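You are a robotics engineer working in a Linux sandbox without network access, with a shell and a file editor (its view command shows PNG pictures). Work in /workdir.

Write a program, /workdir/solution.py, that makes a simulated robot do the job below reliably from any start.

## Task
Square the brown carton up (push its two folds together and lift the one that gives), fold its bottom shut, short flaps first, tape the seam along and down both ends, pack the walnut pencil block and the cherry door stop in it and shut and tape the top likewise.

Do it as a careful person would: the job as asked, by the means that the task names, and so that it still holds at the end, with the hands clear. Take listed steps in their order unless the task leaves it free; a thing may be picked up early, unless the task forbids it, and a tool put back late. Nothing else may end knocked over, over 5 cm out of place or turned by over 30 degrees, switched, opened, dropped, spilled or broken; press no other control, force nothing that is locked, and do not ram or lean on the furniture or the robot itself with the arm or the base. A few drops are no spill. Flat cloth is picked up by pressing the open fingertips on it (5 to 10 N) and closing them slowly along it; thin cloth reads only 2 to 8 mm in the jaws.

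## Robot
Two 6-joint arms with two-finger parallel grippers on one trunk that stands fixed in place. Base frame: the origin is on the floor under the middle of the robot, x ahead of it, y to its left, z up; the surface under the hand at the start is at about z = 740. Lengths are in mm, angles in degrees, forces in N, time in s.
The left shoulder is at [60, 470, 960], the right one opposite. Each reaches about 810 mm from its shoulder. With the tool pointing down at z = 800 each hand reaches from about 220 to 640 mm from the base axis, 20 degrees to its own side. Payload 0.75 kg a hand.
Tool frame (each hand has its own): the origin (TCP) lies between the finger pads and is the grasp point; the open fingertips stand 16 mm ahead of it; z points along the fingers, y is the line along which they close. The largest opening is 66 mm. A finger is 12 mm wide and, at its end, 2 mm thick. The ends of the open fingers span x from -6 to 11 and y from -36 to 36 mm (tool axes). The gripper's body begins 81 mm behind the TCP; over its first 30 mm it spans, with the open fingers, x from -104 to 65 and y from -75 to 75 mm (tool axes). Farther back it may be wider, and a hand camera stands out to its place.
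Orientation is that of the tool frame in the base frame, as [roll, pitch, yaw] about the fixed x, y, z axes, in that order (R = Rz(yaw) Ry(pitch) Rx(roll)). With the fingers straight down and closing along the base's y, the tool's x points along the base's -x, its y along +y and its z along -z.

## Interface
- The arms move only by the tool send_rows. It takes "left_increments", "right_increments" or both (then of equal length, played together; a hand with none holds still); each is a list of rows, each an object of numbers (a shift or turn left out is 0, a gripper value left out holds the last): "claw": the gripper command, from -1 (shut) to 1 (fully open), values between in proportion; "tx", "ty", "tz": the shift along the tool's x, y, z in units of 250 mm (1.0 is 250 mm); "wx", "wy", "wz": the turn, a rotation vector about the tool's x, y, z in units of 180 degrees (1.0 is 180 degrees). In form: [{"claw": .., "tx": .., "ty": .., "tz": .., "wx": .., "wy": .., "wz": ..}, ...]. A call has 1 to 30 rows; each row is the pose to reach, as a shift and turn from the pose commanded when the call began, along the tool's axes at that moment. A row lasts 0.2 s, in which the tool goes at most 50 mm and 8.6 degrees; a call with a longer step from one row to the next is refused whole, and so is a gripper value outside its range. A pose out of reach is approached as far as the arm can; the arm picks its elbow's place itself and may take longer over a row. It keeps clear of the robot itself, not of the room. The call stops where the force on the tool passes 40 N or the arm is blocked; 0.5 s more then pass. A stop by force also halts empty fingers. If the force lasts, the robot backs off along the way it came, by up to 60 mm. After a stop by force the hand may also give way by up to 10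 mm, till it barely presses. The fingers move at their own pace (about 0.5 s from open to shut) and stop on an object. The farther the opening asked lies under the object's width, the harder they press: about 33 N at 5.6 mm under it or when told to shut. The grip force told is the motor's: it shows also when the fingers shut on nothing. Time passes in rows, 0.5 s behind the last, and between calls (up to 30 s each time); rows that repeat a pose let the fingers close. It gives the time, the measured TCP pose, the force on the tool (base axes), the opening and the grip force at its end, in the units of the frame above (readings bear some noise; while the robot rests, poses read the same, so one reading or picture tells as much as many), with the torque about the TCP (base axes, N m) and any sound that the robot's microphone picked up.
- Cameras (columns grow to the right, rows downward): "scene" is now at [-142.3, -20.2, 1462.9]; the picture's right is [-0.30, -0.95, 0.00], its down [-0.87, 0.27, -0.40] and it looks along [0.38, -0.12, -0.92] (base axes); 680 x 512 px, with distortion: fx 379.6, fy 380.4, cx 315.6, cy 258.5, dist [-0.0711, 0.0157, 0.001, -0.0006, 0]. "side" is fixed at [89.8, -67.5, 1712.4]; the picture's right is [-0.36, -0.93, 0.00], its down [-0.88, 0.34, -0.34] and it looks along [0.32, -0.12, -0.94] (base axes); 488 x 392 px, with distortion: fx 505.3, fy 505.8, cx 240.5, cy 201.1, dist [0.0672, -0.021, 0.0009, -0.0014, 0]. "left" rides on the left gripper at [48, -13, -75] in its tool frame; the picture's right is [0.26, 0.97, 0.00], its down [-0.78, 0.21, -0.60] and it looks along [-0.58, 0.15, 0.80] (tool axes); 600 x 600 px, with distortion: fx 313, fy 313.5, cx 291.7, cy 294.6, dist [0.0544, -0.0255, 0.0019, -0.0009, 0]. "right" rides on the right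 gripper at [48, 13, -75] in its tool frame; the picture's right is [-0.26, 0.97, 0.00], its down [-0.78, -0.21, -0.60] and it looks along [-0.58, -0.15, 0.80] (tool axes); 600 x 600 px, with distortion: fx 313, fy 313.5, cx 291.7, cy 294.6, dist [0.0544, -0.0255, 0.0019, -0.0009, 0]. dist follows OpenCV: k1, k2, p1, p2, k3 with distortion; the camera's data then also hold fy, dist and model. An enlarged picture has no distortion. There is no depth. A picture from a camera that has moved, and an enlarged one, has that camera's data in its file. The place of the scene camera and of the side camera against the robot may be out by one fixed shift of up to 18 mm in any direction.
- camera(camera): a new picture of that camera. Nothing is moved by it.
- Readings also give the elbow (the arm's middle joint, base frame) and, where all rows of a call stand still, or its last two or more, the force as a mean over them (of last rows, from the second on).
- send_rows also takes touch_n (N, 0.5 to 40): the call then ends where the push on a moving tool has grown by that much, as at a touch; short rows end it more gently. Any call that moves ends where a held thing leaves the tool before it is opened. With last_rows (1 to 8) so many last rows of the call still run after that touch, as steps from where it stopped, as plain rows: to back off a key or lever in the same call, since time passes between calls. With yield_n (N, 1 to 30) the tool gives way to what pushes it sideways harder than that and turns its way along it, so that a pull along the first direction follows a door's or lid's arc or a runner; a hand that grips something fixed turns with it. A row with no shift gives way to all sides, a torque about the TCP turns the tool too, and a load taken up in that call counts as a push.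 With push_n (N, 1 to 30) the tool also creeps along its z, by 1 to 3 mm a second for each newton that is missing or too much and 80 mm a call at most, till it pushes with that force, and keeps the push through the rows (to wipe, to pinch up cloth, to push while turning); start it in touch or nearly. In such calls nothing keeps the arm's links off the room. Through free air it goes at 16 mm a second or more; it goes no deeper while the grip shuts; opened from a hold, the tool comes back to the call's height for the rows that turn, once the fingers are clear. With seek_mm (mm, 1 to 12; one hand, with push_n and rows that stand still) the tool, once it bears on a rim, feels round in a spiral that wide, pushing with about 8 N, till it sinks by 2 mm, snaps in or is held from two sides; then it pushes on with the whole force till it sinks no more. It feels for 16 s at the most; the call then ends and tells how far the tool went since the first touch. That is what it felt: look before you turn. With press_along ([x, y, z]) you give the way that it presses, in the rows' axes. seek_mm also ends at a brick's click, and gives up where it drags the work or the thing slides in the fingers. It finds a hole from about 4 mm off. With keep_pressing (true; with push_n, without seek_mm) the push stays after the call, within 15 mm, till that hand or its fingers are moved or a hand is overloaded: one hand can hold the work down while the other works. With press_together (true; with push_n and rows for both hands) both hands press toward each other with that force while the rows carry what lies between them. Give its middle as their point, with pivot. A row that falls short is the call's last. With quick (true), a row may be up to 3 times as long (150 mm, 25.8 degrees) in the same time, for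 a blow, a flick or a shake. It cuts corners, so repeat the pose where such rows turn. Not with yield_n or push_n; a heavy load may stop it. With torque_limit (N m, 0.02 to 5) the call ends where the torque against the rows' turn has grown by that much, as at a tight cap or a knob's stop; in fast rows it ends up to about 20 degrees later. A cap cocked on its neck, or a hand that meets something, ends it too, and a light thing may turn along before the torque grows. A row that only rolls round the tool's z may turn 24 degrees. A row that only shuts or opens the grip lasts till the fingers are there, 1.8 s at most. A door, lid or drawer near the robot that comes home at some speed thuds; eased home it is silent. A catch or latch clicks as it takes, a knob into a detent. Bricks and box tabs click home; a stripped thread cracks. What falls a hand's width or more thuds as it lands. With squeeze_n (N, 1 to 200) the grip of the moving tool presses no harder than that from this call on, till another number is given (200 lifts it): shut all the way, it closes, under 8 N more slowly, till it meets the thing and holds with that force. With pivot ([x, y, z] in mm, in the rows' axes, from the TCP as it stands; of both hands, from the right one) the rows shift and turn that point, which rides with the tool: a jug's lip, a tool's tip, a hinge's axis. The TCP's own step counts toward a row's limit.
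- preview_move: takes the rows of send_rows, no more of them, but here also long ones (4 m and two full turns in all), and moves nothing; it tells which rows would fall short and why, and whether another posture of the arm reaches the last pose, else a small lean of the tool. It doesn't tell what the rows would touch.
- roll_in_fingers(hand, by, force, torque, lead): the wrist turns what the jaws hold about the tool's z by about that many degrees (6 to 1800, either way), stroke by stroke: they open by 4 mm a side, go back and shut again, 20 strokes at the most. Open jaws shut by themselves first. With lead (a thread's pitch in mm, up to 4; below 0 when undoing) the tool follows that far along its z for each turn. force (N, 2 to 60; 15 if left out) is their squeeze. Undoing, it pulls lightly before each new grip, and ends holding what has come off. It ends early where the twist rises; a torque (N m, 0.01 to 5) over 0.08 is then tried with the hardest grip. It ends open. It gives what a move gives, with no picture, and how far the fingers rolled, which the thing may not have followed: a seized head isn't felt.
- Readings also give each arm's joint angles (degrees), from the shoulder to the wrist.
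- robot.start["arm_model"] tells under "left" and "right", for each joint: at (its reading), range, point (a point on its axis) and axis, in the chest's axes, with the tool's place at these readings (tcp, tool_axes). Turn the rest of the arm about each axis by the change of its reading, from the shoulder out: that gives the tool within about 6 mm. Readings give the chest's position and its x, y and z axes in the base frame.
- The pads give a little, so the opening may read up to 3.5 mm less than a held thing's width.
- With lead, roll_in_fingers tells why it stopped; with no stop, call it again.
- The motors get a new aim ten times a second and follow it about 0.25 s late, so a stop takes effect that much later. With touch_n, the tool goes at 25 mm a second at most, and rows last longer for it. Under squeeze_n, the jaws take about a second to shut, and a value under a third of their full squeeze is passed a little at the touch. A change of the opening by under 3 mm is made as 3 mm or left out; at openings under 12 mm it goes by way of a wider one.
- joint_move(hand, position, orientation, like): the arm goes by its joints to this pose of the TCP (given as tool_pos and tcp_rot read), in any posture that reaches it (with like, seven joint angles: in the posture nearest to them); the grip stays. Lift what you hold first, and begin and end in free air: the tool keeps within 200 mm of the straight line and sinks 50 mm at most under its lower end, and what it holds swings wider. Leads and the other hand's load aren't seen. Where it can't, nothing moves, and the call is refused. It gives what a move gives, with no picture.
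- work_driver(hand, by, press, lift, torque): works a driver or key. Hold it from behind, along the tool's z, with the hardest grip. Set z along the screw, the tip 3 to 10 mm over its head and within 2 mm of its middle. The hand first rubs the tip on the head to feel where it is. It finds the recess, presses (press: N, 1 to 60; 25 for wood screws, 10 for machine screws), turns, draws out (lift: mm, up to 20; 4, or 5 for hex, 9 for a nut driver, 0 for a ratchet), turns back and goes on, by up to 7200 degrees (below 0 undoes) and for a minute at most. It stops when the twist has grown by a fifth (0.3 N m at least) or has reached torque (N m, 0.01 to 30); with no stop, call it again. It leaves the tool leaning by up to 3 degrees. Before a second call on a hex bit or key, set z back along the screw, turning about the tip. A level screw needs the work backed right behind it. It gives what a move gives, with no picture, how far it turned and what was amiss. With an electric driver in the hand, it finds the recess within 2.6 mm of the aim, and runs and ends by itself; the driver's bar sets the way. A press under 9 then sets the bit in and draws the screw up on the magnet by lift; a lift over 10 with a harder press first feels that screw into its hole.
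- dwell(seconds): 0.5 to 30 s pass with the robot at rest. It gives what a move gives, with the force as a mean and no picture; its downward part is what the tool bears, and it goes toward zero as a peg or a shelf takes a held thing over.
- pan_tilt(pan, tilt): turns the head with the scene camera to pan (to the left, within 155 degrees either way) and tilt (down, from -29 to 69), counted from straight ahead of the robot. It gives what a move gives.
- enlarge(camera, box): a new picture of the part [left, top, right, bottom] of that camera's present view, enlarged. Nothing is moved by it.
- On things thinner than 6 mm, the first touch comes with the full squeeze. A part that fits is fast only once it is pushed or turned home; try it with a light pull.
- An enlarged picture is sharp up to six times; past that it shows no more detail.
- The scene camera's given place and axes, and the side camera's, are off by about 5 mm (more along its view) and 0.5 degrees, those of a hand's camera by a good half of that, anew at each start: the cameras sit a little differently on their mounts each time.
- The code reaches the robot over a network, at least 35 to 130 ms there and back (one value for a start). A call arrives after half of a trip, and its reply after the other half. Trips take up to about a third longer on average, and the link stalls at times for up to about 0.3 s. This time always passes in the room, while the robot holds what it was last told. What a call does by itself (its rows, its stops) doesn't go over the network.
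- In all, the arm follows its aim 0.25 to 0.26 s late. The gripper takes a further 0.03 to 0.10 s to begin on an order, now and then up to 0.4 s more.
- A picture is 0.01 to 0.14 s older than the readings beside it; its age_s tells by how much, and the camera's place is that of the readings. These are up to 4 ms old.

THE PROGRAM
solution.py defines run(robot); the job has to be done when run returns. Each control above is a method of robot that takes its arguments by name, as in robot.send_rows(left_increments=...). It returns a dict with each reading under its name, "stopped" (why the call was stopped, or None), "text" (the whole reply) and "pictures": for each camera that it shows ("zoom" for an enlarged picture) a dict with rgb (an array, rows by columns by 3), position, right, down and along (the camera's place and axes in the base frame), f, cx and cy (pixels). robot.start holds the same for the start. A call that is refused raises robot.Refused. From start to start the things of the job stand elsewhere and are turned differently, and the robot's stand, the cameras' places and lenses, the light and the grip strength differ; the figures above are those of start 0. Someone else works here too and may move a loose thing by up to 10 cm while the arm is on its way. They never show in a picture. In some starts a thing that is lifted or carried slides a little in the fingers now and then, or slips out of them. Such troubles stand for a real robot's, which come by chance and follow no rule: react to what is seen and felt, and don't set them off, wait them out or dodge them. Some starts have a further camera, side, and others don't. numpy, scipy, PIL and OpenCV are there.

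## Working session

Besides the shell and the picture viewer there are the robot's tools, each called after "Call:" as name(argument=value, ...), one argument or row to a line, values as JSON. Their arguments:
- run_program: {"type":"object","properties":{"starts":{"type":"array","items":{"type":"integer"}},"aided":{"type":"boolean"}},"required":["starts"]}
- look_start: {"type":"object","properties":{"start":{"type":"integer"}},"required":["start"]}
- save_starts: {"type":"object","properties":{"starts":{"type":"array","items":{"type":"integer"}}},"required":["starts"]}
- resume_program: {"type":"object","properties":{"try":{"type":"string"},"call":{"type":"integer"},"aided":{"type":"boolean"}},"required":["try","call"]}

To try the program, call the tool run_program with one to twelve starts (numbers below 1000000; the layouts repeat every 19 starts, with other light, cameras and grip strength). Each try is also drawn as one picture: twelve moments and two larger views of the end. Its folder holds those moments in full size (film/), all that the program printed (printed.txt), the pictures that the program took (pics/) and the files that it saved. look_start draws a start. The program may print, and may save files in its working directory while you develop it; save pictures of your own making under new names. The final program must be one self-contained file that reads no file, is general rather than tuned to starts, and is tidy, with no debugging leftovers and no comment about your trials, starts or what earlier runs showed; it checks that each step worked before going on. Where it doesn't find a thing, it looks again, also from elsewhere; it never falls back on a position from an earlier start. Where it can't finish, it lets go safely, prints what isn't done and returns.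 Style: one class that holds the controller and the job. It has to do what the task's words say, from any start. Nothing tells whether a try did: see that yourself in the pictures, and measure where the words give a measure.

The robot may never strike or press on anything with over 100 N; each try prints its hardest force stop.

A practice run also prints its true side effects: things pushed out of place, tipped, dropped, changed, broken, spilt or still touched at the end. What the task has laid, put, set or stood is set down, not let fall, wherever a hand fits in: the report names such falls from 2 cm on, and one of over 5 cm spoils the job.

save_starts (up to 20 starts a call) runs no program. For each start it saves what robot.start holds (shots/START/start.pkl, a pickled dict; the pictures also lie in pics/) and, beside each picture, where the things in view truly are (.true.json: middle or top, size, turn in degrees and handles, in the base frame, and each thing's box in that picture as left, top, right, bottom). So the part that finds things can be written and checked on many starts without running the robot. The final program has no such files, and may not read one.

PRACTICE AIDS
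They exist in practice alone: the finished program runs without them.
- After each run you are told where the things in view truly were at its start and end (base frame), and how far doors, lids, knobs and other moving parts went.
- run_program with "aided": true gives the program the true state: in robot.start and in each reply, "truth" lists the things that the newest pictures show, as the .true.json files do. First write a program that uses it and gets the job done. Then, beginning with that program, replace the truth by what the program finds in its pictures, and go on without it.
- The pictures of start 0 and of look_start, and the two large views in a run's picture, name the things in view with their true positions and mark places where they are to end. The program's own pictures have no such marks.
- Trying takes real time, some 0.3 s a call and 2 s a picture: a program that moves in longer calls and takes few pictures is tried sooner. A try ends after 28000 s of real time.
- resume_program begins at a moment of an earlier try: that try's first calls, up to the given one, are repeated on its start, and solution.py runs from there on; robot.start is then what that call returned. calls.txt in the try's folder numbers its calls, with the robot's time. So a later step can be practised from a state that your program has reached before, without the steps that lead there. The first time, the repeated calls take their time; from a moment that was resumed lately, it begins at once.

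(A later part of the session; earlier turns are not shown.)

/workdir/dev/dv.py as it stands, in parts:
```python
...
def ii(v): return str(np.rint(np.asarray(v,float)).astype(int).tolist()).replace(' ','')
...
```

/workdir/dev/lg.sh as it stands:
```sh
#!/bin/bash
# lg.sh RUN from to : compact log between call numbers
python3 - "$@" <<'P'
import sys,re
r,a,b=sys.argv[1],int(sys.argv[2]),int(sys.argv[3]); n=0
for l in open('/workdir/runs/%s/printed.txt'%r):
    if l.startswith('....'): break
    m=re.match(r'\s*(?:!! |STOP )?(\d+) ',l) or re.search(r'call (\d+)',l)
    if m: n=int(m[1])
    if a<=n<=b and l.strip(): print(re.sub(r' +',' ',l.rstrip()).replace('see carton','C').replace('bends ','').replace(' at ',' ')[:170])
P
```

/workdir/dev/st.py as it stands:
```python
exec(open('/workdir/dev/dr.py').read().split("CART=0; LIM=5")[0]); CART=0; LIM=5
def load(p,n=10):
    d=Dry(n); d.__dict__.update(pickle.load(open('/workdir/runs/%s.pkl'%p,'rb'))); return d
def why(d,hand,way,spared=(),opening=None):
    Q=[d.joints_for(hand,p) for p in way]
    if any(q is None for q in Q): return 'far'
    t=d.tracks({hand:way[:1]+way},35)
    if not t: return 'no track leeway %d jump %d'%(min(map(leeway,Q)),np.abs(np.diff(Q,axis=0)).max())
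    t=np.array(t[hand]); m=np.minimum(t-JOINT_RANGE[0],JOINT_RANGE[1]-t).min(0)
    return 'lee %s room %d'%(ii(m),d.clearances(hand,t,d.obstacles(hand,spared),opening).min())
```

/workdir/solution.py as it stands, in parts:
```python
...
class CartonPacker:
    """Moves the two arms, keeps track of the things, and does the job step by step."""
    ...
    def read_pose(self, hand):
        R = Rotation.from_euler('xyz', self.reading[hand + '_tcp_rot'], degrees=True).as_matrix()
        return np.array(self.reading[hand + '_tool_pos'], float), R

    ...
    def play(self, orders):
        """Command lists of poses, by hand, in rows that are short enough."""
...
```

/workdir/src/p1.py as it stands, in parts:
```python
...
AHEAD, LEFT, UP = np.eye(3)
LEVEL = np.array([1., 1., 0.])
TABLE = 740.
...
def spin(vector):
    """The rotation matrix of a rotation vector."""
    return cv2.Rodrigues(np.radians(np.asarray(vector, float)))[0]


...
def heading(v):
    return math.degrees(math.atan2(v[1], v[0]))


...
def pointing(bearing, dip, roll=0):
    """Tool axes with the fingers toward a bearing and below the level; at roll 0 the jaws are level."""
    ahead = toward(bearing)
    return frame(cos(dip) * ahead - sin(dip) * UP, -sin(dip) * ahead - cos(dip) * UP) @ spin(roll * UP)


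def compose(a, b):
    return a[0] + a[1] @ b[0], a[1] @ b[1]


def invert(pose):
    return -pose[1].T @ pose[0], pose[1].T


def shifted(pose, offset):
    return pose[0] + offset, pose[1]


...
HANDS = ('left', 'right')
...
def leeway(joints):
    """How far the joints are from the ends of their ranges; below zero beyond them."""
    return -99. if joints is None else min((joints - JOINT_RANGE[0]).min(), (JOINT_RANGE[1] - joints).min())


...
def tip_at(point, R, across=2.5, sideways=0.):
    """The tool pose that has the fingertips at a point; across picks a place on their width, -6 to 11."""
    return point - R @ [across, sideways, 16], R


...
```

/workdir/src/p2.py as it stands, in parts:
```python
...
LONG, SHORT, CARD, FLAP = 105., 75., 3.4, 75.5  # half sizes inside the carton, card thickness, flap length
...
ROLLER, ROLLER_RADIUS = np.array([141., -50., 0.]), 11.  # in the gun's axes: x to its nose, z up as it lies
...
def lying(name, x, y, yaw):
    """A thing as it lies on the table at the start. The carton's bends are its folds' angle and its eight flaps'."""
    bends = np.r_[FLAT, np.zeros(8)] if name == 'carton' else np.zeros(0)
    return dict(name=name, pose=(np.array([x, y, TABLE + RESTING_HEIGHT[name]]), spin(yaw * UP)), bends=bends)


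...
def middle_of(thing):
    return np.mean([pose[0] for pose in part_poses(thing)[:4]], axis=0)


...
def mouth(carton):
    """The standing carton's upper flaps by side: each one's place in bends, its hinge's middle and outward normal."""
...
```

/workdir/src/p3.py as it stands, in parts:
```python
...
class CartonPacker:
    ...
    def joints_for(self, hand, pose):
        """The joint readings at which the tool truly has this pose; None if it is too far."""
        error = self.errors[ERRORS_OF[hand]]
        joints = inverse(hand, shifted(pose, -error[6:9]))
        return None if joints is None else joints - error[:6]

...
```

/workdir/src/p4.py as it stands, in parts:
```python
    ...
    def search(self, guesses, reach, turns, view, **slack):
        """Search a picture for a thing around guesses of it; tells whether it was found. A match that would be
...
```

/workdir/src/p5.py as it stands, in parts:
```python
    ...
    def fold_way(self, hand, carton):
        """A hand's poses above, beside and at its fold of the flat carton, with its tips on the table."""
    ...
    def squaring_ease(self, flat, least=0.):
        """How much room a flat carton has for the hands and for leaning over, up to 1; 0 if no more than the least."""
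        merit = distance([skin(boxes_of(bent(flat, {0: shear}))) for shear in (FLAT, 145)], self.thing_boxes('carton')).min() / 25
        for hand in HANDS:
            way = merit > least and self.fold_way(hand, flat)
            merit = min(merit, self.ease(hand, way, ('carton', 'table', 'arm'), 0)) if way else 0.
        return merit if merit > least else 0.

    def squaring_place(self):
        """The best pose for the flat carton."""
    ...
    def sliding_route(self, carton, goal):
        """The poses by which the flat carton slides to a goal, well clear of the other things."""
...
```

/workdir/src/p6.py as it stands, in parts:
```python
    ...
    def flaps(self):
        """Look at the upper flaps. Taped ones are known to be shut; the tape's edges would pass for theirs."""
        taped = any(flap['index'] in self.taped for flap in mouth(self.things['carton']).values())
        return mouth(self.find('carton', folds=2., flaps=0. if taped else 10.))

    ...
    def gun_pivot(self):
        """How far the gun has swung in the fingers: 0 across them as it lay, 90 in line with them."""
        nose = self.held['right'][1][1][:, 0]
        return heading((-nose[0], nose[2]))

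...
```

View /tmp/m.png

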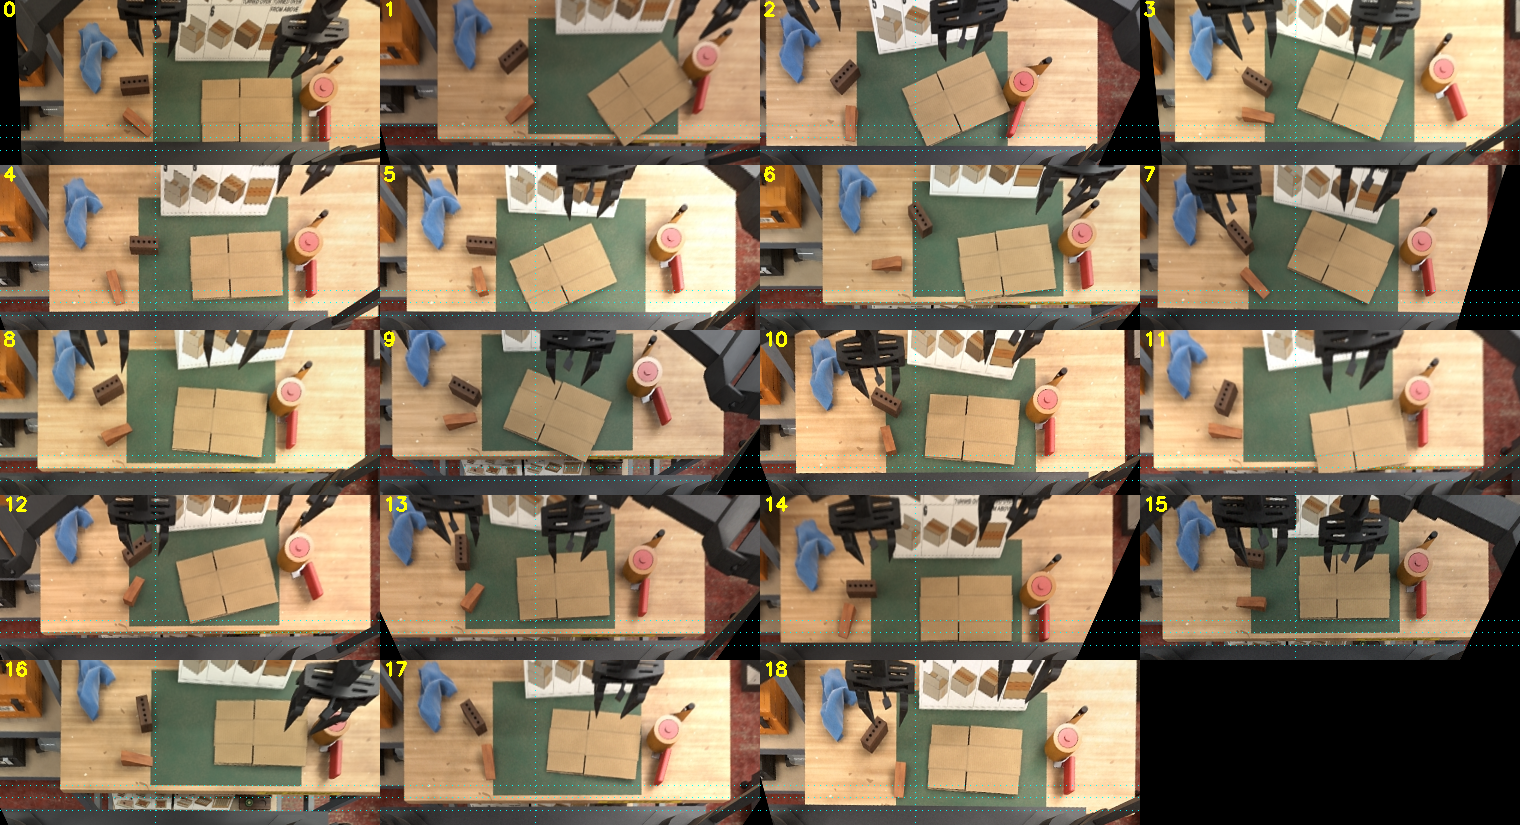

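```bash
cd /workdir; cat dev/ex1.py; grep -v '^ *$' runs/092_start117/printed.txt | cut -c1-150 | head -60; sed -n 60,219p src/p1.py | grep -A7 -E '^def (swung|pointing|tip_at|touching|frame|leeway|between)|^PADS|^JOINT_RANGE|^BASE_PLATE' | grep -v '^--' | grep -v '^$'
```

```text
def run(robot):
    d=Dev(robot); d.log=[]; import io,contextlib
    def quiet(f,*a):
        with contextlib.redirect_stdout(io.StringIO()): return f(*a)
    def note():
        quiet(d.see_gun,'right'); h=d.held['right'][1]; p=compose(invert(h),(PADS,np.eye(3)))[0]
        out.append('%d:%d/%d/%.1f'%(d.gun_pivot(),p[0],p[2],d.width('right')))
    d.step_name=''; quiet(d.survey); quiet(d.calibrate,4)
    for mode,height,x in VARIANTS:
        out=[]
        try:
            gun=quiet(d.find,'tape gun'); d.gun_home=d.gun_home or gun['pose']; H=np.array([x,-17.7,0]); fw=gun['pose'][1][:,0]
            hold=tip_at(compose(gun['pose'],(H,np.eye(3)))[0]*LEVEL+(TABLE+height)*UP,pointing(heading(fw),90))
            quiet(d.pick,'right','tape gun',[shifted(hold,65*UP),hold],56,14,30,H); note()
            if mode=='slow':
                for k in range(7): d.nudge(14,right=(290*UP+20*fw)/7); note()
            elif mode=='fast': d.nudge(14,right=290*UP+20*fw); note()
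            if mode=='arc':
                nose=compose(gun['pose'],(NOSE,np.eye(3)))[0]; pads=compose(hold,(PADS,np.eye(3)))[0]
                for k in range(1,5):
                    way=[swung(swung(hold,pads,-PIV*q*gun['pose'][1][:,1]),nose,45*q*gun['pose'][1][:,1]) for q in((k-.5)/4,k/4)]
                    d.move(8,right=way); note()
                d.nudge(10,right=60*UP); note()
            for _ in range(5):
                if d.gun_pivot()>86: break
                d.move(8,right=(d.aim('right')[0],d.aim('right')[1]@spin(-np.clip(90-d.gun_pivot(),8,20)*LEFT))); note()
            out.append('| dwell'); d.call('dwell',seconds=20); note()
            back=d.aim('right'); out.append('travel')
            for k in range(2):
                d.travel('right',shifted((back[0],pointing(90,70,90)),[0,0,40])); note(); d.travel('right',back); note()
            quiet(d.put_away)
        except (RuntimeError,robot.Refused) as e:
            out.append('!! %d %s'%(d.n,e)); quiet(d.back_off)
        d.log.append('%s %d %d F%d: '%(mode,height,x,0)+' '.join(out)); print(d.log[-1])
    print('.'*2500)
PIV=90
VARIANTS=[('slow',20,-87),('slow',8,-87),('arc',12,-78),('fast',8,-75),('slow',8,-72),('fast',14,-87)]
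slow 20 -87 F0: 0:-85/0/21.8 8:-86/0/21.8 19:-85/0/21.8 31:-86/0/21.8 45:-88/0/21.8 68:-89/-2/21.8 65:-89/-3/21.8 66:-88/-3/21.8 83:-90/-3/21.8 95:-89
slow 8 -87 F0: 0:-88/-13/21.8 8:-88/-11/21.8 19:-86/-13/21.8 30:-86/-13/21.8 40:-88/-13/21.8 59:-89/-12/22.1 75:-90/-9/21.8 80:-92/-12/21.8 81:-92/-12
arc 12 -78 F0: 0:-77/-9/21.8 21:-78/-10/21.8 42:-79/-10/21.8 70:-82/-14/21.8 89:-84/-14/21.8 120:-80/-14/21.8 | dwell 120:-81/-15/21.8 travel 117:-80/
fast 8 -75 F0: 0:-77/-14/21.8 58:-76/-15/21.8 58:-76/-15/21.8 59:-77/-13/21.8 58:-76/-15/21.8 58:-77/-15/21.8 57:-77/-15/21.8 | dwell 57:-77/-15/21.8 
slow 8 -72 F0: !! 266 the tape gun is not to be seen
fast 14 -87 F0: !! 284 the tape gun is not to be seen
......................................................................................................................................................
def frame(z, x):
    """The axes with this z, and with x as near to the given one as can be."""
    z = unit(z)
    x = unit(x - z * (x @ z))
    return np.column_stack([x, np.cross(z, x), z])
def pointing(bearing, dip, roll=0):
    """Tool axes with the fingers toward a bearing and below the level; at roll 0 the jaws are level."""
    ahead = toward(bearing)
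    return frame(cos(dip) * ahead - sin(dip) * UP, -sin(dip) * ahead - cos(dip) * UP) @ spin(roll * UP)
def compose(a, b):
    return a[0] + a[1] @ b[0], a[1] @ b[1]
def swung(pose, centre, turn):
    """The pose after a turn (a rotation vector) about a point."""
    R = spin(turn)
    return centre + R @ (pose[0] - centre), R @ pose[1]
def between(a, b, t):
    return a[0] + t * (b[0] - a[0]), a[1] @ spin(t * turn_of(a[1].T @ b[1]))
def block(x, y, z):
    """An axis-parallel box from its spans, as (middle, axes, half sizes)."""
    spans = np.array([x, y, z], float)
    return spans.mean(1), np.eye(3), np.abs(spans[:, 1] - spans[:, 0]) / 2
JOINT_RANGE = np.array([[-175., -104, 24, -175, 4, -175], [175., 70, 178, 175, 126, 175]])
JOINT_STIFFNESS = np.array([95., 400, 200, 40, 90, 25])  # N m per radian
JOINT_LAG = np.array([[.13, 1.45, .35, .25, .2, .15], [-.13, -.35, -.45, -.25, -.2, -.25]])  # falling, rising
UPPER_ARM, FOREARM, WRIST = np.array([60., 0., 300.]), 300., 200.
FLANGE = np.array([[0., 0, 1], [0, 1, 0], [-1, 0, 0]])
FULL_OPENING = 66.
PADS = np.array([2.5, 0., 10.])  # what is held swings about this point
BASE_PLATE = block((-300, 185), (-800, 800), (780, 833))
TABLE_TOP = block((150, 1200), (-1200, 1200), (TABLE - 200, TABLE))
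# What the readings may be off by: for each arm its joints, its base, and its camera's place and axes; then the head's
ERROR_SIZES = np.array(([1, 1, 1, 3, 3, 3] + [6] * 3 + [3] * 3 + [.4] * 3) * 2 + [11] * 3 + [.5] * 3)
ERRORS_OF = {'left': slice(0, 15), 'right': slice(15, 30), 'scene': slice(30, 36)}
def forward(hand, joints):
def leeway(joints):
    """How far the joints are from the ends of their ranges; below zero beyond them."""
    return -99. if joints is None else min((joints - JOINT_RANGE[0]).min(), (JOINT_RANGE[1] - joints).min())
def hand_boxes(hand, opening):
    """The gripper in tool axes: fingers, slide, the two cameras and the wrist."""
    side = 1 if hand == 'right' else -1
def tip_at(point, R, across=2.5, sideways=0.):
    """The tool pose that has the fingertips at a point; across picks a place on their width, -6 to 11."""
    return point - R @ [across, sideways, 16], R
def touching(point, normal, R):
    """The tool pose that has the fingertips' foremost edge at a point of a face."""
    return tip_at(point, R, -6 if R[:, 0] @ normal > 0 else 11)
```

```bash
cd /workdir; cat dev/dr.py; for r in runs/091_start*; do echo $r $(grep -c '' $r/calls.txt); grep '^!!' $r/printed.txt | sort -u -k2,2n | cut -c1-140; done
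```

```text
import sys,pickle,glob,traceback,time
exec(compile(''.join(open(f).read() for f in sorted(glob.glob('/workdir/src/p[1-9].py'))),'job','exec'))
np.set_printoptions(precision=1,suppress=True,linewidth=220)
LAY=pickle.load(open('/workdir/dev/lay.pkl','rb'))
def ii(v): return str(np.rint(np.asarray(v,float)).astype(int).tolist()).replace(' ','')
class Rob:
    Refused=KeyError
    def __init__(s,n): s.start={k:v for k,v in pickle.load(open(f'/workdir/shots/{n}/start.pkl','rb')).items() if k!='pictures'}
    def __getattr__(s,k): return lambda **a:dict(stopped=None,text='heard: rip snap')
class Dry(CartonPacker):
    def __init__(s,n): super().__init__(Rob(n)); s.lay=LAY[n]; s.worst={}; s.rows=0; s.log=[]
    def view(s,*a): return None
    def see(s,name,*a,**k): return True
    def find(s,name,**k):
        if name not in s.things: s.things[name]=lying(name,*s.lay[name])
        return s.things[name]
    def calibrate(s,c): pass
    def shows_tape(s,*a): return True
    def lies_inside(s,name):
        c=s.things['carton']; m=middle_of(c)*LEVEL+TABLE*UP; s.travel('right', tip_at(m + 215 * UP, pointing(heading(mouth(c)['far']['out']), 105)), FULL_OPENING, False); s.things[name]=lying(name,m[0],m[1]+25,0); return True
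    def search(s,g,*a,**k): s.things[g[0]['name']]=g[0]; return True
    def see_gun(s,*c):
        name,pose=s.held['right']; p=s.gun_pivot()
        s.held['right']=name,swung(pose,PADS,(50 if p<10 else min(40,90-p) if p<86 else 0)*LEFT); s.call('dwell')
    def pick(s,h,name,*a): s.target=name; super().pick(h,name,*a); s.log.append('%s%s'%(h[0],name[0]))
    def grasp(s,h,a,b): s.grip(**{h:0.}); s.reading[h+'_gripper_width']=(a+b)/2
    def follow(s,tracks,push=None,opening=None):
        s.opening.update(opening or {}); f=sys._getframe(1)
        while f.f_code.co_name in('move','nudge','bear','grip','relax','press','grasp','travel','park'): f=f.f_back
        key='%s:%d'%(f.f_code.co_name,f.f_lineno-f.f_code.co_firstlineno); N=max(map(len,tracks.values())); s.rows+=N+3
        for k in sorted(set(list(range(0,N,2))+[N-1])):
            for h,t in tracks.items():
                s.goal[h]=t[min(k,len(t)-1)]; s.reading[h+'_joint angles']=np.insert(s.goal[h],2,0)
                if not s.held[h] and h in(opening or {}): s.reading[h+'_gripper_width']=s.opening[h]
            s.call('dwell')
            for h in tracks:
                q=[s.goal[h]]; m=dict(joint=leeway(q[0]),pitch=q[0][4]-4)
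                m['arm']=s.clearances(h,q,s.arm_boxes(HANDS[h=='left']))[0]/2
                m['things']=s.clearances(h,q,[BASE_PLATE]+s.thing_boxes('carton',s.holds(h),getattr(s,'target',None)))[0]/2
                body=hand_skin(h,round(s.opening[h])); body=body[body[:,2]<-30]; p,R=s.pose(h)
                m['body']=distance([body@R.T+p],[TABLE_TOP]+(boxes_of(s.things['carton']) if 'carton' in s.things and CART else []))[0]/2
                for kk,v in m.items():
                    v=v*2 if kk in('arm','things','body') else v
                    if v<(LIM*2 if kk in('arm','things','body') else LIM): s.worst[(key,h[0],kk)]=min(v,s.worst.get((key,h[0],kk),99))
        s.push.update(push or {})
CART=0; LIM=5
if __name__=='__main__':
    exec(sys.argv[2] if len(sys.argv)>2 else '')
    allw={}
    for n in eval(sys.argv[1]):
        d=Dry(n); t0=time.time(); out=[]
        try:
            for words,*steps in d.plan():
                for st in steps:
                    st(); nm=getattr(st,'func',st).__name__
                    if nm in('bring_near','stand_up','roll_over'): out.append(ii(middle_of(d.things['carton'])[:2]))
        except RuntimeError as e:
            tb=traceback.extract_tb(e.__traceback__); out.append('FAIL %s %s'%(e,['%s:%d'%(t.name,t.lineno) for t in tb[1:]]))
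        print(n,'%.0fs rows %d'%(time.time()-t0,d.rows),*out,*[l for l in d.log if l!='rt'])
        for k,v in d.worst.items(): allw.setdefault(k,[]).append((round(v),n))
    for k,v in allw.items(): print(*k,len(v),sorted(v)[:4])
runs/091_start104 430
!! 334 7_3 the tape gun has slipped out of the hand take_gun:1593 nudge:771 move:2012 [89,87,86,90,90,2,6,0,?]
!! 366 7_3 the tape gun is not to be seen take_gun:1587 find:1033 [89,90,90,90,90,-1,4,0,?]
!! 395 7_3 the tape gun is no longer where it was take_gun:1591 pick:1570 still_there:1045 [88,90,90,90,90,-1,4,0,?]
!! 424 7_3 the tape gun is no longer where it was take_gun:1591 pick:1570 still_there:1045 [88,90,90,90,90,-1,4,0,?]
runs/091_start110 480
!! 336 7_4 a hand found nothing to press on tape_half:1695 press:790 [88,90,90,90,90,2,5,0,0]
!! 381 7_4 the long flaps are not shut tape_half:1674 [88,90,90,90,90,2,2,0,0]
!! 424 7_4 the long flaps are not shut tape_half:1674 [88,90,90,90,90,2,2,0,0]
!! 465 7_4 the long flaps are not shut tape_half:1674 [88,90,90,90,90,2,2,0,0]
runs/091_start111 843
!! 156 4_0 a move was stopped: stopped in row 2 (right hand): the force on the tool passed its limit  pop_open:1205 move:2012 move:768 [2,0,
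!! 505 9_3 the right hand cannot reach tape_half:1683 travel:894 [88,90,90,90,90,0,1,0,0]
!! 582 9_3 the right hand cannot reach tape_half:1683 travel:894 [88,90,90,90,90,0,1,0,0]
!! 756 12_0 the door stop is no longer where it was pack:1840 hand_over:1753 pick:1570 [88,90,90,90,90,0,0,?,0]
!! 797 12_0 the door stop is not to be seen pack:1837 find:1033 [?,?,?,?,?,?,?,?,?]
!! 818 12_0 the door stop is not to be seen pack:1837 find:1033 [?,?,?,?,?,?,?,?,?]
!! 839 12_0 the door stop is not to be seen pack:1837 find:1033 [?,?,?,?,?,?,?,?,?]
runs/091_start114 424
!! 319 7_3 the tape gun has slipped out of the hand take_gun:1599 move:2012 move:768 [89,86,87,90,90,3,6,0,?]
!! 353 7_3 the tape gun has slipped out of the hand take_gun:1593 nudge:771 move:2012 [89,87,87,90,90,0,4,0,0]
!! 385 7_3 the tape gun is no longer where it was take_gun:1591 pick:1570 still_there:1045 [89,90,90,90,90,0,4,0,0]
!! 418 7_3 the tape gun is no longer where it was take_gun:1591 pick:1570 still_there:1045 [89,90,90,90,90,0,4,0,0]
runs/091_start115 617
!! 567 12_0 the door stop is no longer where it was pack:1843 pick:1570 still_there:1045 [89,90,90,90,90,1,0,0,0]
!! 582 12_0 the door stop is no longer where it was pack:1843 pick:1570 still_there:1045 [89,90,90,90,90,1,0,0,0]
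!! 597 12_0 the door stop is no longer where it was pack:1843 pick:1570 still_there:1045 [89,90,90,90,90,1,0,0,0]
!! 612 12_0 the door stop is no longer where it was pack:1843 pick:1570 still_there:1045 [89,90,90,90,90,1,0,0,0]
runs/091_start116 465
!! 344 7_4 a hand found nothing to press on tape_half:1695 press:790 [89,90,90,90,90,1,4,0,?]
!! 380 7_3 the tape gun has slipped out of the hand take_gun:1593 nudge:771 move:2012 [89,90,90,90,90,1,2,0,0]
!! 412 7_4 the long flaps are not shut tape_half:1674 [89,90,90,90,90,1,2,0,0]
!! 451 7_4 the long flaps are not shut tape_half:1674 [89,90,90,90,90,1,2,0,0]
runs/091_start117 459
!! 334 7_4 a hand found nothing to press on tape_half:1695 press:790 [89,90,90,90,90,2,8,0,0]
!! 378 7_4 the long flaps are not shut tape_half:1674 [89,90,90,90,90,2,1,0,0]
!! 418 7_4 the long flaps are not shut tape_half:1674 [89,90,90,90,90,2,1,0,0]
!! 454 7_3 the tape gun has slipped out of the hand take_gun:1593 nudge:771 move:2012 [89,90,90,90,90,1,1,0,0]
runs/091_start120 462
!! 139 2_0 the carton does not slide into place bring_near:1180 [2,0,0,0,0,0,0,0,0]
!! 245 2_0 the carton does not slide into place bring_near:1180 [2,0,0,0,0,0,0,0,0]
!! 353 2_0 the carton does not slide into place bring_near:1180 [2,0,0,0,0,0,0,0,0]
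!! 460 2_0 the carton does not slide into place bring_near:1180 [2,0,0,0,0,0,0,0,0]
runs/091_start121 502
!! 354 7_4 the tape does not hold the seam tape_half:1702 check_seam:1639 [88,90,90,90,90,?,?,?,0]
!! 410 7_4 a hand found nothing to press on tape_half:1695 press:790 [88,90,90,90,90,1,2,0,0]
!! 447 7_4 the long flaps are not shut tape_half:1674 [88,90,90,90,90,1,2,0,0]
!! 488 7_4 the long flaps are not shut tape_half:1674 [88,90,90,90,90,1,2,0,0]
runs/091_start122 483
!! 344 7_4 a hand found nothing to press on tape_half:1695 press:790 [89,90,90,90,90,2,6,0,?]
!! 387 7_4 the long flaps are not shut tape_half:1674 [89,90,90,90,90,2,2,0,0]
!! 426 7_4 the long flaps are not shut tape_half:1674 [89,90,90,90,90,2,2,0,0]
!! 468 7_4 the long flaps are not shut tape_half:1674 [89,90,90,90,90,2,2,0,0]
runs/091_start124 418
!! 340 7_3 the tape gun has slipped out of the hand take_gun:1593 nudge:771 move:2012 [89,86,87,90,90,2,6,0,0]
!! 376 7_3 the right hand missed its hold take_gun:1591 pick:1573 grasp:800 [89,90,90,90,90,0,4,0,?]
!! 396 7_2 a hand found nothing to press on shut_long_flaps:1528 press:790 [89,53,53,88,88,0,1,0,0]
!! 414 7_2 a hand found nothing to press on shut_long_flaps:1528 press:790 [89,53,53,88,88,0,1,0,0]
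runs/091_start126 884
!! 343 7_4 a hand found nothing to press on tape_half:1695 press:790 [88,90,90,90,90,1,5,0,0]
!! 385 7_4 the long flaps are not shut tape_half:1674 [88,90,90,90,90,1,2,0,0]
!! 462 8_0 the tape gun has slipped out of the hand return_gun:1620 put_away:1870 put_gun_back:1610 [88,90,90,90,90,1,?,0,0]
!! 487 8_0 the tape gun has slipped out of the hand return_gun:1620 put_away:1870 put_gun_back:1610 [88,90,90,90,90,1,?,0,0]
!! 613 9_3 the right hand cannot reach tape_half:1683 travel:894 [88,90,90,90,90,1,1,0,0]
!! 707 9_2 the tape gun has slipped out of the hand take_gun:1593 nudge:771 move:2012 [88,90,90,90,90,1,1,0,0]
!! 791 9_3 the right hand cannot reach tape_half:1683 travel:894 [88,90,90,90,90,1,1,0,0]
!! 884 9_3 the right hand cannot reach tape_half:1683 travel:894 [88,90,90,90,90,1,1,0,0]
```

```bash
cd /workdir; grep -rhi -E 'short|out of reach' runs/0[0-9][0-9]_start*/printed.txt | grep -v -i 'flap' | cut -c1-330 | sed -E 's/[-0-9.]+/N/g' | sort | uniq -c | sort -rn | head -12
```

```text
      6 !! N N_N the folds are out of reach pop_open:N [?,?,N,?,N,?,N,?,?]
      2 !! N N_N a move is out of reach take_gun:N move:N move:N [N,N,N,N,N,N,N,N,N]
      1 SAVED shorts N
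      1 SAVED short N
```

```bash
cd /workdir; cat src/p[1-9].py > solution.py; cat >> solution.py <<'P'
def run(robot):
    d=CartonPacker(robot); np.set_printoptions(precision=0,suppress=True)
    def note(r):
        print([l[:420] for l in r['text'].splitlines() if not l.startswith(('left_','right_','chest','head','clock'))], [k for k in r if not k.startswith(('left_','right_'))] if not hasattr(d,'o') else '', d.sent['right'][0], d.read_pose('right')[0], r['stopped']); d.o=1
    c=d.call
    def call(*a,**k):
        r=c(*a,**k); note(r); return r
    d.call=call
    p,R=d.sent['right']
    d.play({'right':[(np.array([260.,-480,950]),R)]})
    d.play({'right':[(np.array([150.,-480,880]),R)]})
    d.play({'right':[(np.array([300.,-480,1000]),R)]})
    d.play({'right':[(np.array([720.,-480,1000]),R)]})
    d.play({'right':[(np.array([500.,-480,1000]),R)]})
P
```

```text
(no output)
```

Call:
run_program(
  starts=[124],
  aided=true,
)

```text
start 124: the program ran to its end; ended at 9 s after 5 calls; force stops 0; side effects: none; picture: runs/093_start124/film.png
truly, at the start (base frame, mm): brown carton middle [396.0, -148.0, 742.0], turned -96.0 degrees; walnut pencil block middle [483.0, 112.0, 759.0], turned 60.0 degrees; brown carton inside top [351.0, -143.0, 818.0], turned -96.0 degrees; cherry door stop middle [347.0, 109.0, 757.0], turned 14.0 degrees; brown carton left wall middle [399.0, -118.0, 748.0], turned to 2.0 degrees (shut 90.0, open 0.0); brown carton front bottom flap middle [307.0, -139.0, 742.0], turned to 0.0 degrees (shut 90.0, open 0.0); brown carton back wall middle [381.0, -297.0, 751.0], turned to 178.0 degrees (shut 90.0, open 0.0); brown carton left bottom flap middle [314.0, -109.0, 748.0], turned to 0.0 degrees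 (shut 90.0, open 0.0); brown carton back bottom flap middle [293.0, -288.0, 751.0], turned to 0.0 degrees (shut 90.0, open 0.0); brown carton front top flap middle [484.0, -156.0, 742.0], turned to 0.0 degrees (shut 90.0, open 0.0); brown carton left top flap middle [483.0, -126.0, 748.0], turned to 0.0 degrees (shut 90.0, open 0.0); brown carton back top flap middle [469.0, -306.0, 751.0], turned to 0.0 degrees (shut 90.0, open 0.0); red tape gun middle [428.0, -499.0, 769.0], turned -1.0 degrees; carton leaflet middle [714.0, -190.0, 873.0], turned -99.0 degrees
truly, at the end (base frame, mm): brown carton middle [396.0, -148.0, 742.0], turned -96.0 degrees; walnut pencil block middle [483.0, 112.0, 759.0], turned 60.0 degrees; brown carton inside top [351.0, -143.0, 818.0], turned -96.0 degrees; cherry door stop middle [347.0, 109.0, 757.0], turned 14.0 degrees; red tape gun middle [428.0, -499.0, 769.0], turned -1.0 degrees; brown carton right wall middle [378.0, -327.0, 744.0], turned to 2.0 degrees (shut 90.0, open 0.0); brown carton right top flap middle [462.0, -335.0, 744.0], turned to -0.0 degrees (shut 90.0, open 0.0); brown carton back wall middle [381.0, -297.0, 751.0], turned to 178.0 degrees (shut 90.0, open 0.0); brown carton right bottom flap middle [293.0, -318.0, 744.0], turned to -0.0 degrees (shut 90.0, open 0.0); brown carton back top flap middle [469.0, -306.0, 751.0], turned to 0.0 degrees (shut 90.0, open 0.0); brown carton back bottom flap middle [293.0, -288.0, 751.0], turned to 0.0 degrees (shut 90.0, open 0.0); brown carton left bottom flap middle [314.0, -109.0, 748.0], turned to 0.0 degrees (shut 90.0, open 0.0); brown carton front bottom flap middle [307.0, -139.0, 742.0], turned to 0.0 degrees (shut 90.0, open 0.0); brown carton left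 wall middle [399.0, -118.0, 748.0], turned to 2.0 degrees (shut 90.0, open 0.0); brown carton left top flap middle [483.0, -126.0, 748.0], turned to 0.0 degrees (shut 90.0, open 0.0); brown carton front top flap middle [484.0, -156.0, 742.0], turned to 0.0 degrees (shut 90.0, open 0.0)
truly, parts that move: brown carton left wall turns from 90 (shut) to 0 (open) degrees: 2 at the start, 2 to 2 on the way, 2 at the end; brown carton front bottom flap turns from 90 (shut) to 0 (open) degrees: 0 at the start, 0 to 0 on the way, 0 at the end; brown carton back wall turns from 90 (shut) to 0 (open) degrees: 178 at the start, 178 to 178 on the way, 178 at the end; brown carton left bottom flap turns from 90 (shut) to 0 (open) degrees: 0 at the start, 0 to 0 on the way, 0 at the end; brown carton back bottom flap turns from 90 (shut) to 0 (open) degrees: 0 at the start, 0 to 0 on the way, 0 at the end; brown carton front top flap turns from 90 (shut) to 0 (open) degrees: 0 at the start, 0 to 0 on the way, 0 at the end; brown carton left top flap turns from 90 (shut) to 0 (open) degrees: 0 at the start, 0 to 0 on the way, 0 at the end; brown carton back top flap turns from 90 (shut) to 0 (open) degrees: 0 at the start, 0 to 0 on the way, 0 at the end
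["right joints allow a turn about the tool's z of: [170.0, -170.0]"] ['stopped', 'text', 'clock', "right joints allow a turn about the tool's z of", 'chest position', 'chest axes', 'head pan, tilt', 'truth', 'pictures'] [ 363. -205.  971.] [ 261. -478.  949.] None
["right hand out of reach, approached as far as the arm can: row 3 (row 3: the arm would meet the robot's body; short by 30.0 mm and 0.0 degrees)", "right joints allow a turn about the tool's z of: [0.0, 0.0]"]  [ 260. -480.  950.] [ 175. -478.  896.] None
["right joints allow a turn about the tool's z of: [170.0, -170.0]"]  [ 150. -480.  880.] [ 322. -479. 1013.] None
['right hand out of reach, approached as far as the arm can: row 7 (row 7: the arm is stretched; short by 13.0 mm and 0.0 degrees)', "right joints allow a turn about the tool's z of: [170.0, -170.0]"]  [ 300. -480. 1000.] [ 608. -482. 1020.] None
["right joints allow a turn about the tool's z of: [170.0, -170.0]"]  [ 720. -480. 1000.] [ 387. -478. 1010.] None
```

```bash
cd /workdir; cat runs/093_start124/calls.txt | tr '\n' ';'; python3 - <<'P'
import glob,re
for f in sorted(glob.glob('/workdir/runs/08[4-9]_*/printed.txt')+glob.glob('/workdir/runs/09[01]_*/printed.txt')):
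    on=False; out=[]
    for l in open(f):
        if l.startswith('=='):
            if on and out: print(f.split('/')[3][:3],f.split('/')[3][9:],' '.join(out))
            on='face_untaped' in l; out=[]
        m=re.search(r'see carton [\d.]+ at \[(-?\d+),(-?\d+),\d+\] yaw (-?\d+)',l)
        if on and m:
            s='%s,%s/%s'%m.groups()
            if not out or max(abs(int(a)-int(b)) for a,b in zip(re.split('[,/]',out[-1]),m.groups()))>2: out.append(s)
P
cat > /tmp/t.py <<'P'
exec(open('/workdir/dev/st.py').read())
d=load('091_start126/s_9_3'); c=d.things['carton']; m=middle_of(c); print(ii(m),d.gun_pivot())
for x in (380,395,410,425,440):
  for y in (-110,-150,-190):
    d.things['carton']=dict(c,pose=shifted(c['pose'],np.array([x,y,m[2]])-m)); flaps=mouth(d.things['carton']); out=flaps['right']['out']
    edge=(flaps['near']['hinge']+flaps['far']['hinge'])/2+(LONG+CARD)*out+CARD/2*UP
    def at(point,tilt):
        axes=spin(tilt*np.cross(UP,out))@np.column_stack([-UP,-out,np.cross(UP,out)])
        return compose((point-axes@ROLLER,axes),invert(d.held['right'][1]))
    start=edge-(LONG+CARD+9)*out+ROLLER_RADIUS*UP
    print(x,y,[int(leeway(d.joints_for('right',at(start+h*UP,t)))) for t in(20,28,36) for h in (35,18)],end=' | ')
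  print()
print(d.joints_for('right',at(start-40*AHEAD,28)))
P
python3 /tmp/t.py
```

```text
1 2.0 s send_rows;2 3.2 s send_rows;3 4.8 s send_rows;4 7.2 s send_rows;5 9.3 s send_rows;084 110 388,-147/-95 379,-172/-31 389,-153/53 402,-143/95
084 112 391,-151/-92 387,-158/-31 388,-158/55 411,-144/95
084 112 388,-155/88 380,-167/143 392,-151/-131 415,-147/-93
084 113 391,-154/-92 370,-185/-31 362,-197/55 341,-153/95 344,-151/93
084 113 345,-150/92 348,-148/91
084 113 392,-157/89 374,-181/141 390,-152/-130 419,-148/-94
084 115 384,-171/-96 381,-196/-30 400,-166/50 400,-166/55 410,-170/96
084 117 392,-152/-92 397,-145/-33 423,-115/52 360,-154/96 361,-154/93
084 117 360,-153/93
084 117 360,-137/92 362,-140/92 365,-142/92
084 117 365,-141/92 366,-152/92
084 127 402,-148/-95 386,-160/-32 410,-122/53 424,-143/96 428,-148/93
084 127 391,-147/86 392,-156/147 399,-140/-126 407,-144/-89
091 111 391,-139/-91 402,-137/-29 388,-160/58 417,-147/96
091 111 417,-147/96
091 111 418,-148/95
091 115 413,-173/-93 404,-155/-34 416,-138/54 351,-172/94 352,-175/93
091 126 402,-48/-92 372,-178/-30 387,-155/53 432,-141/96 431,-145/96
091 126 431,-145/96
091 126 431,-144/98
091 126 433,-144/98 437,-146/97
[431,-145,866] 90.11775972240855
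380 -110 [6, 17, 26, 29, 33, 36] | 380 -150 [16, 20, 25, 28, 30, 33] | 380 -190 [17, 21, 23, 27, 27, 30] | 
395 -110 [-99, 10, 24, 28, 32, 35] | 395 -150 [13, 18, 23, 27, 29, 32] | 395 -190 [15, 19, 22, 26, 26, 29] | 
410 -110 [-99, 0, 20, 26, 31, 34] | 410 -150 [4, 15, 22, 26, 28, 31] | 410 -190 [12, 17, 21, 24, 25, 28] | 
425 -110 [-99, -99, 13, 22, 29, 32] | 425 -150 [-99, 7, 20, 24, 27, 30] | 425 -190 [8, 15, 19, 23, 24, 27] | 
440 -110 [-99, -99, 4, 15, 27, 31] | 440 -150 [-99, -99, 15, 22, 26, 29] | 440 -190 [-6, 10, 17, 21, 23, 26] | 
[17.8  3.5 70.4 25.5 96.8 17.2]
```

```bash
cat > /tmp/t.py <<'P'
exec(open('/workdir/dev/st.py').read())
d=load('091_start120/s_fail139'); c=d.things['carton']; print(ii(c['pose'][0]),heading(c['pose'][1][:,0]),{k:ii(v['pose'][0]) for k,v in d.things.items()})
goal=d.squaring_place(); print(ii(goal[0]),d.squaring_ease(dict(c,pose=goal)),d.squaring_ease(c))
for h in HANDS:
    w=d.fold_way(h,c); print(h,w and why(d,h,w,('carton','table','arm'),0))
route=d.sliding_route(c,goal)
for along in (-60,-85):
  tips=[(p+along*R[:,0])*LEVEL+(TABLE+3*CARD)*UP for p,R in route]; tips=[tips[0]+45*UP]+tips+[tips[-1]+45*UP]
  print(along,[why(d,'left',[tip_at(t,pointing(-b,dip),11) for t in tips],('carton','table','arm'),0) for dip in (40,32) for b in (70,50,90)])
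for x in (370,395,420):
    print([round(d.squaring_ease(lying('carton',x,y,-90)),1) for y in range(-235,-100,15)])
P
python3 /tmp/t.py; cd /workdir; dev/lg.sh 091_start120 30 139 | cut -c1-60 | head -20
```

```text
[370,-235,743] -90.0 {'leaflet': '[731,-259,872]', 'carton': '[370,-235,743]', 'tape gun': '[440,-623,768]', 'pencil block': '[549,-11,759]', 'door stop': '[382,120,757]'}
[370,-235,743] 0.8841495652620693 0.8841495652620693
left lee [116,11,38,143,21,131] room 36
right lee [146,43,47,119,39,28] room 19
-60 ['lee [112,7,32,150,8,144] room 60', 'lee [106,6,30,128,15,120] room 60', 'lee [117,3,22,125,28,106] room 60', 'lee [112,8,40,62,2,56] room 60', 'lee [106,7,37,83,12,75] room 38', 'lee [118,4,29,100,24,80] room 60']
-85 ['lee [113,12,42,130,5,123] room 60', 'lee [107,11,40,115,11,107] room 60', 'lee [118,8,33,116,25,95] room 60', 'lee [113,12,48,41,4,34] room 60', 'lee [107,11,46,64,11,56] room 38', 'lee [120,8,39,91,25,69] room 56']
[np.float64(0.9), np.float64(0.6), np.float64(0.3), np.float64(0.2), 0.0, 0.0, 0.0, 0.0, 0.0]
[np.float64(0.4), np.float64(0.2), 0.0, 0.0, 0.0, 0.0, 0.0, 0.0, 0.0]
[np.float64(0.0), np.float64(0.2), 0.0, 0.0, 0.0, 0.0, 0.0, 0.0, 0.0]
 41 C 0.75 [399,-361,746] yaw -81 [2,0,0,0,0,0,0,1,0] true [
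 cal [-0.4 0.1 -0.2 1.3 0.4 0.9 1. -0.9 -2.5 -0.2 1.9 0.9 0.
 [395,-351,746] yaw -81 [2,0,0,0,0,0,0,0,0] true [2,0,0,0,0,
== 2_0 bring_near call 41 t 92 cpu 11
 42 see leaflet 0.69 [731,-259,872] yaw -91
 43 C 0.76 [394,-351,746] yaw -81 [2,0,0,0,0,0,0,0,0] true [
 44 see tape gun 0.66 [440,-623,768] yaw 5 err [4,-2,-1] 0 t
 45 see pencil block 0.89 [549,-11,759] yaw 31 err [-5,-1,0]
 46 see door stop 0.84 [382,120,757] yaw 87 err [-5,-3,0] 0 
 47 C 0.77 [394,-351,747] yaw -81 [2,0,0,0,0,0,0,0,0] true [
 51 C 0.74 [393,-351,747] yaw -81 [3,0,0,0,0,0,0,0,0] true [
 60 C 0.77 [374,-313,746] yaw -82 [3,0,0,0,0,0,0,1,0] true [
 67 C 0.80 [374,-313,746] yaw -82 [2,0,0,0,0,0,0,1,0] true [
 79 C 0.74 [372,-313,747] yaw -82 [3,0,0,0,0,0,0,1,0] true [
 88 C 0.81 [373,-313,746] yaw -82 [3,0,0,0,0,0,1,1,0] true [
 100 C 0.75 [371,-313,747] yaw -82 [3,0,0,0,0,0,1,1,0] true 
 108 C 0.81 [372,-313,747] yaw -82 [3,0,0,0,0,0,1,1,0] true 
 120 C 0.76 [370,-312,747] yaw -82 [3,0,0,0,0,0,1,1,0] true 
 127 C 0.80 [371,-313,747] yaw -82 [3,0,0,0,0,0,1,1,0] true 
!! 139 2_0 the carton does not slide into place bring_near:1
```

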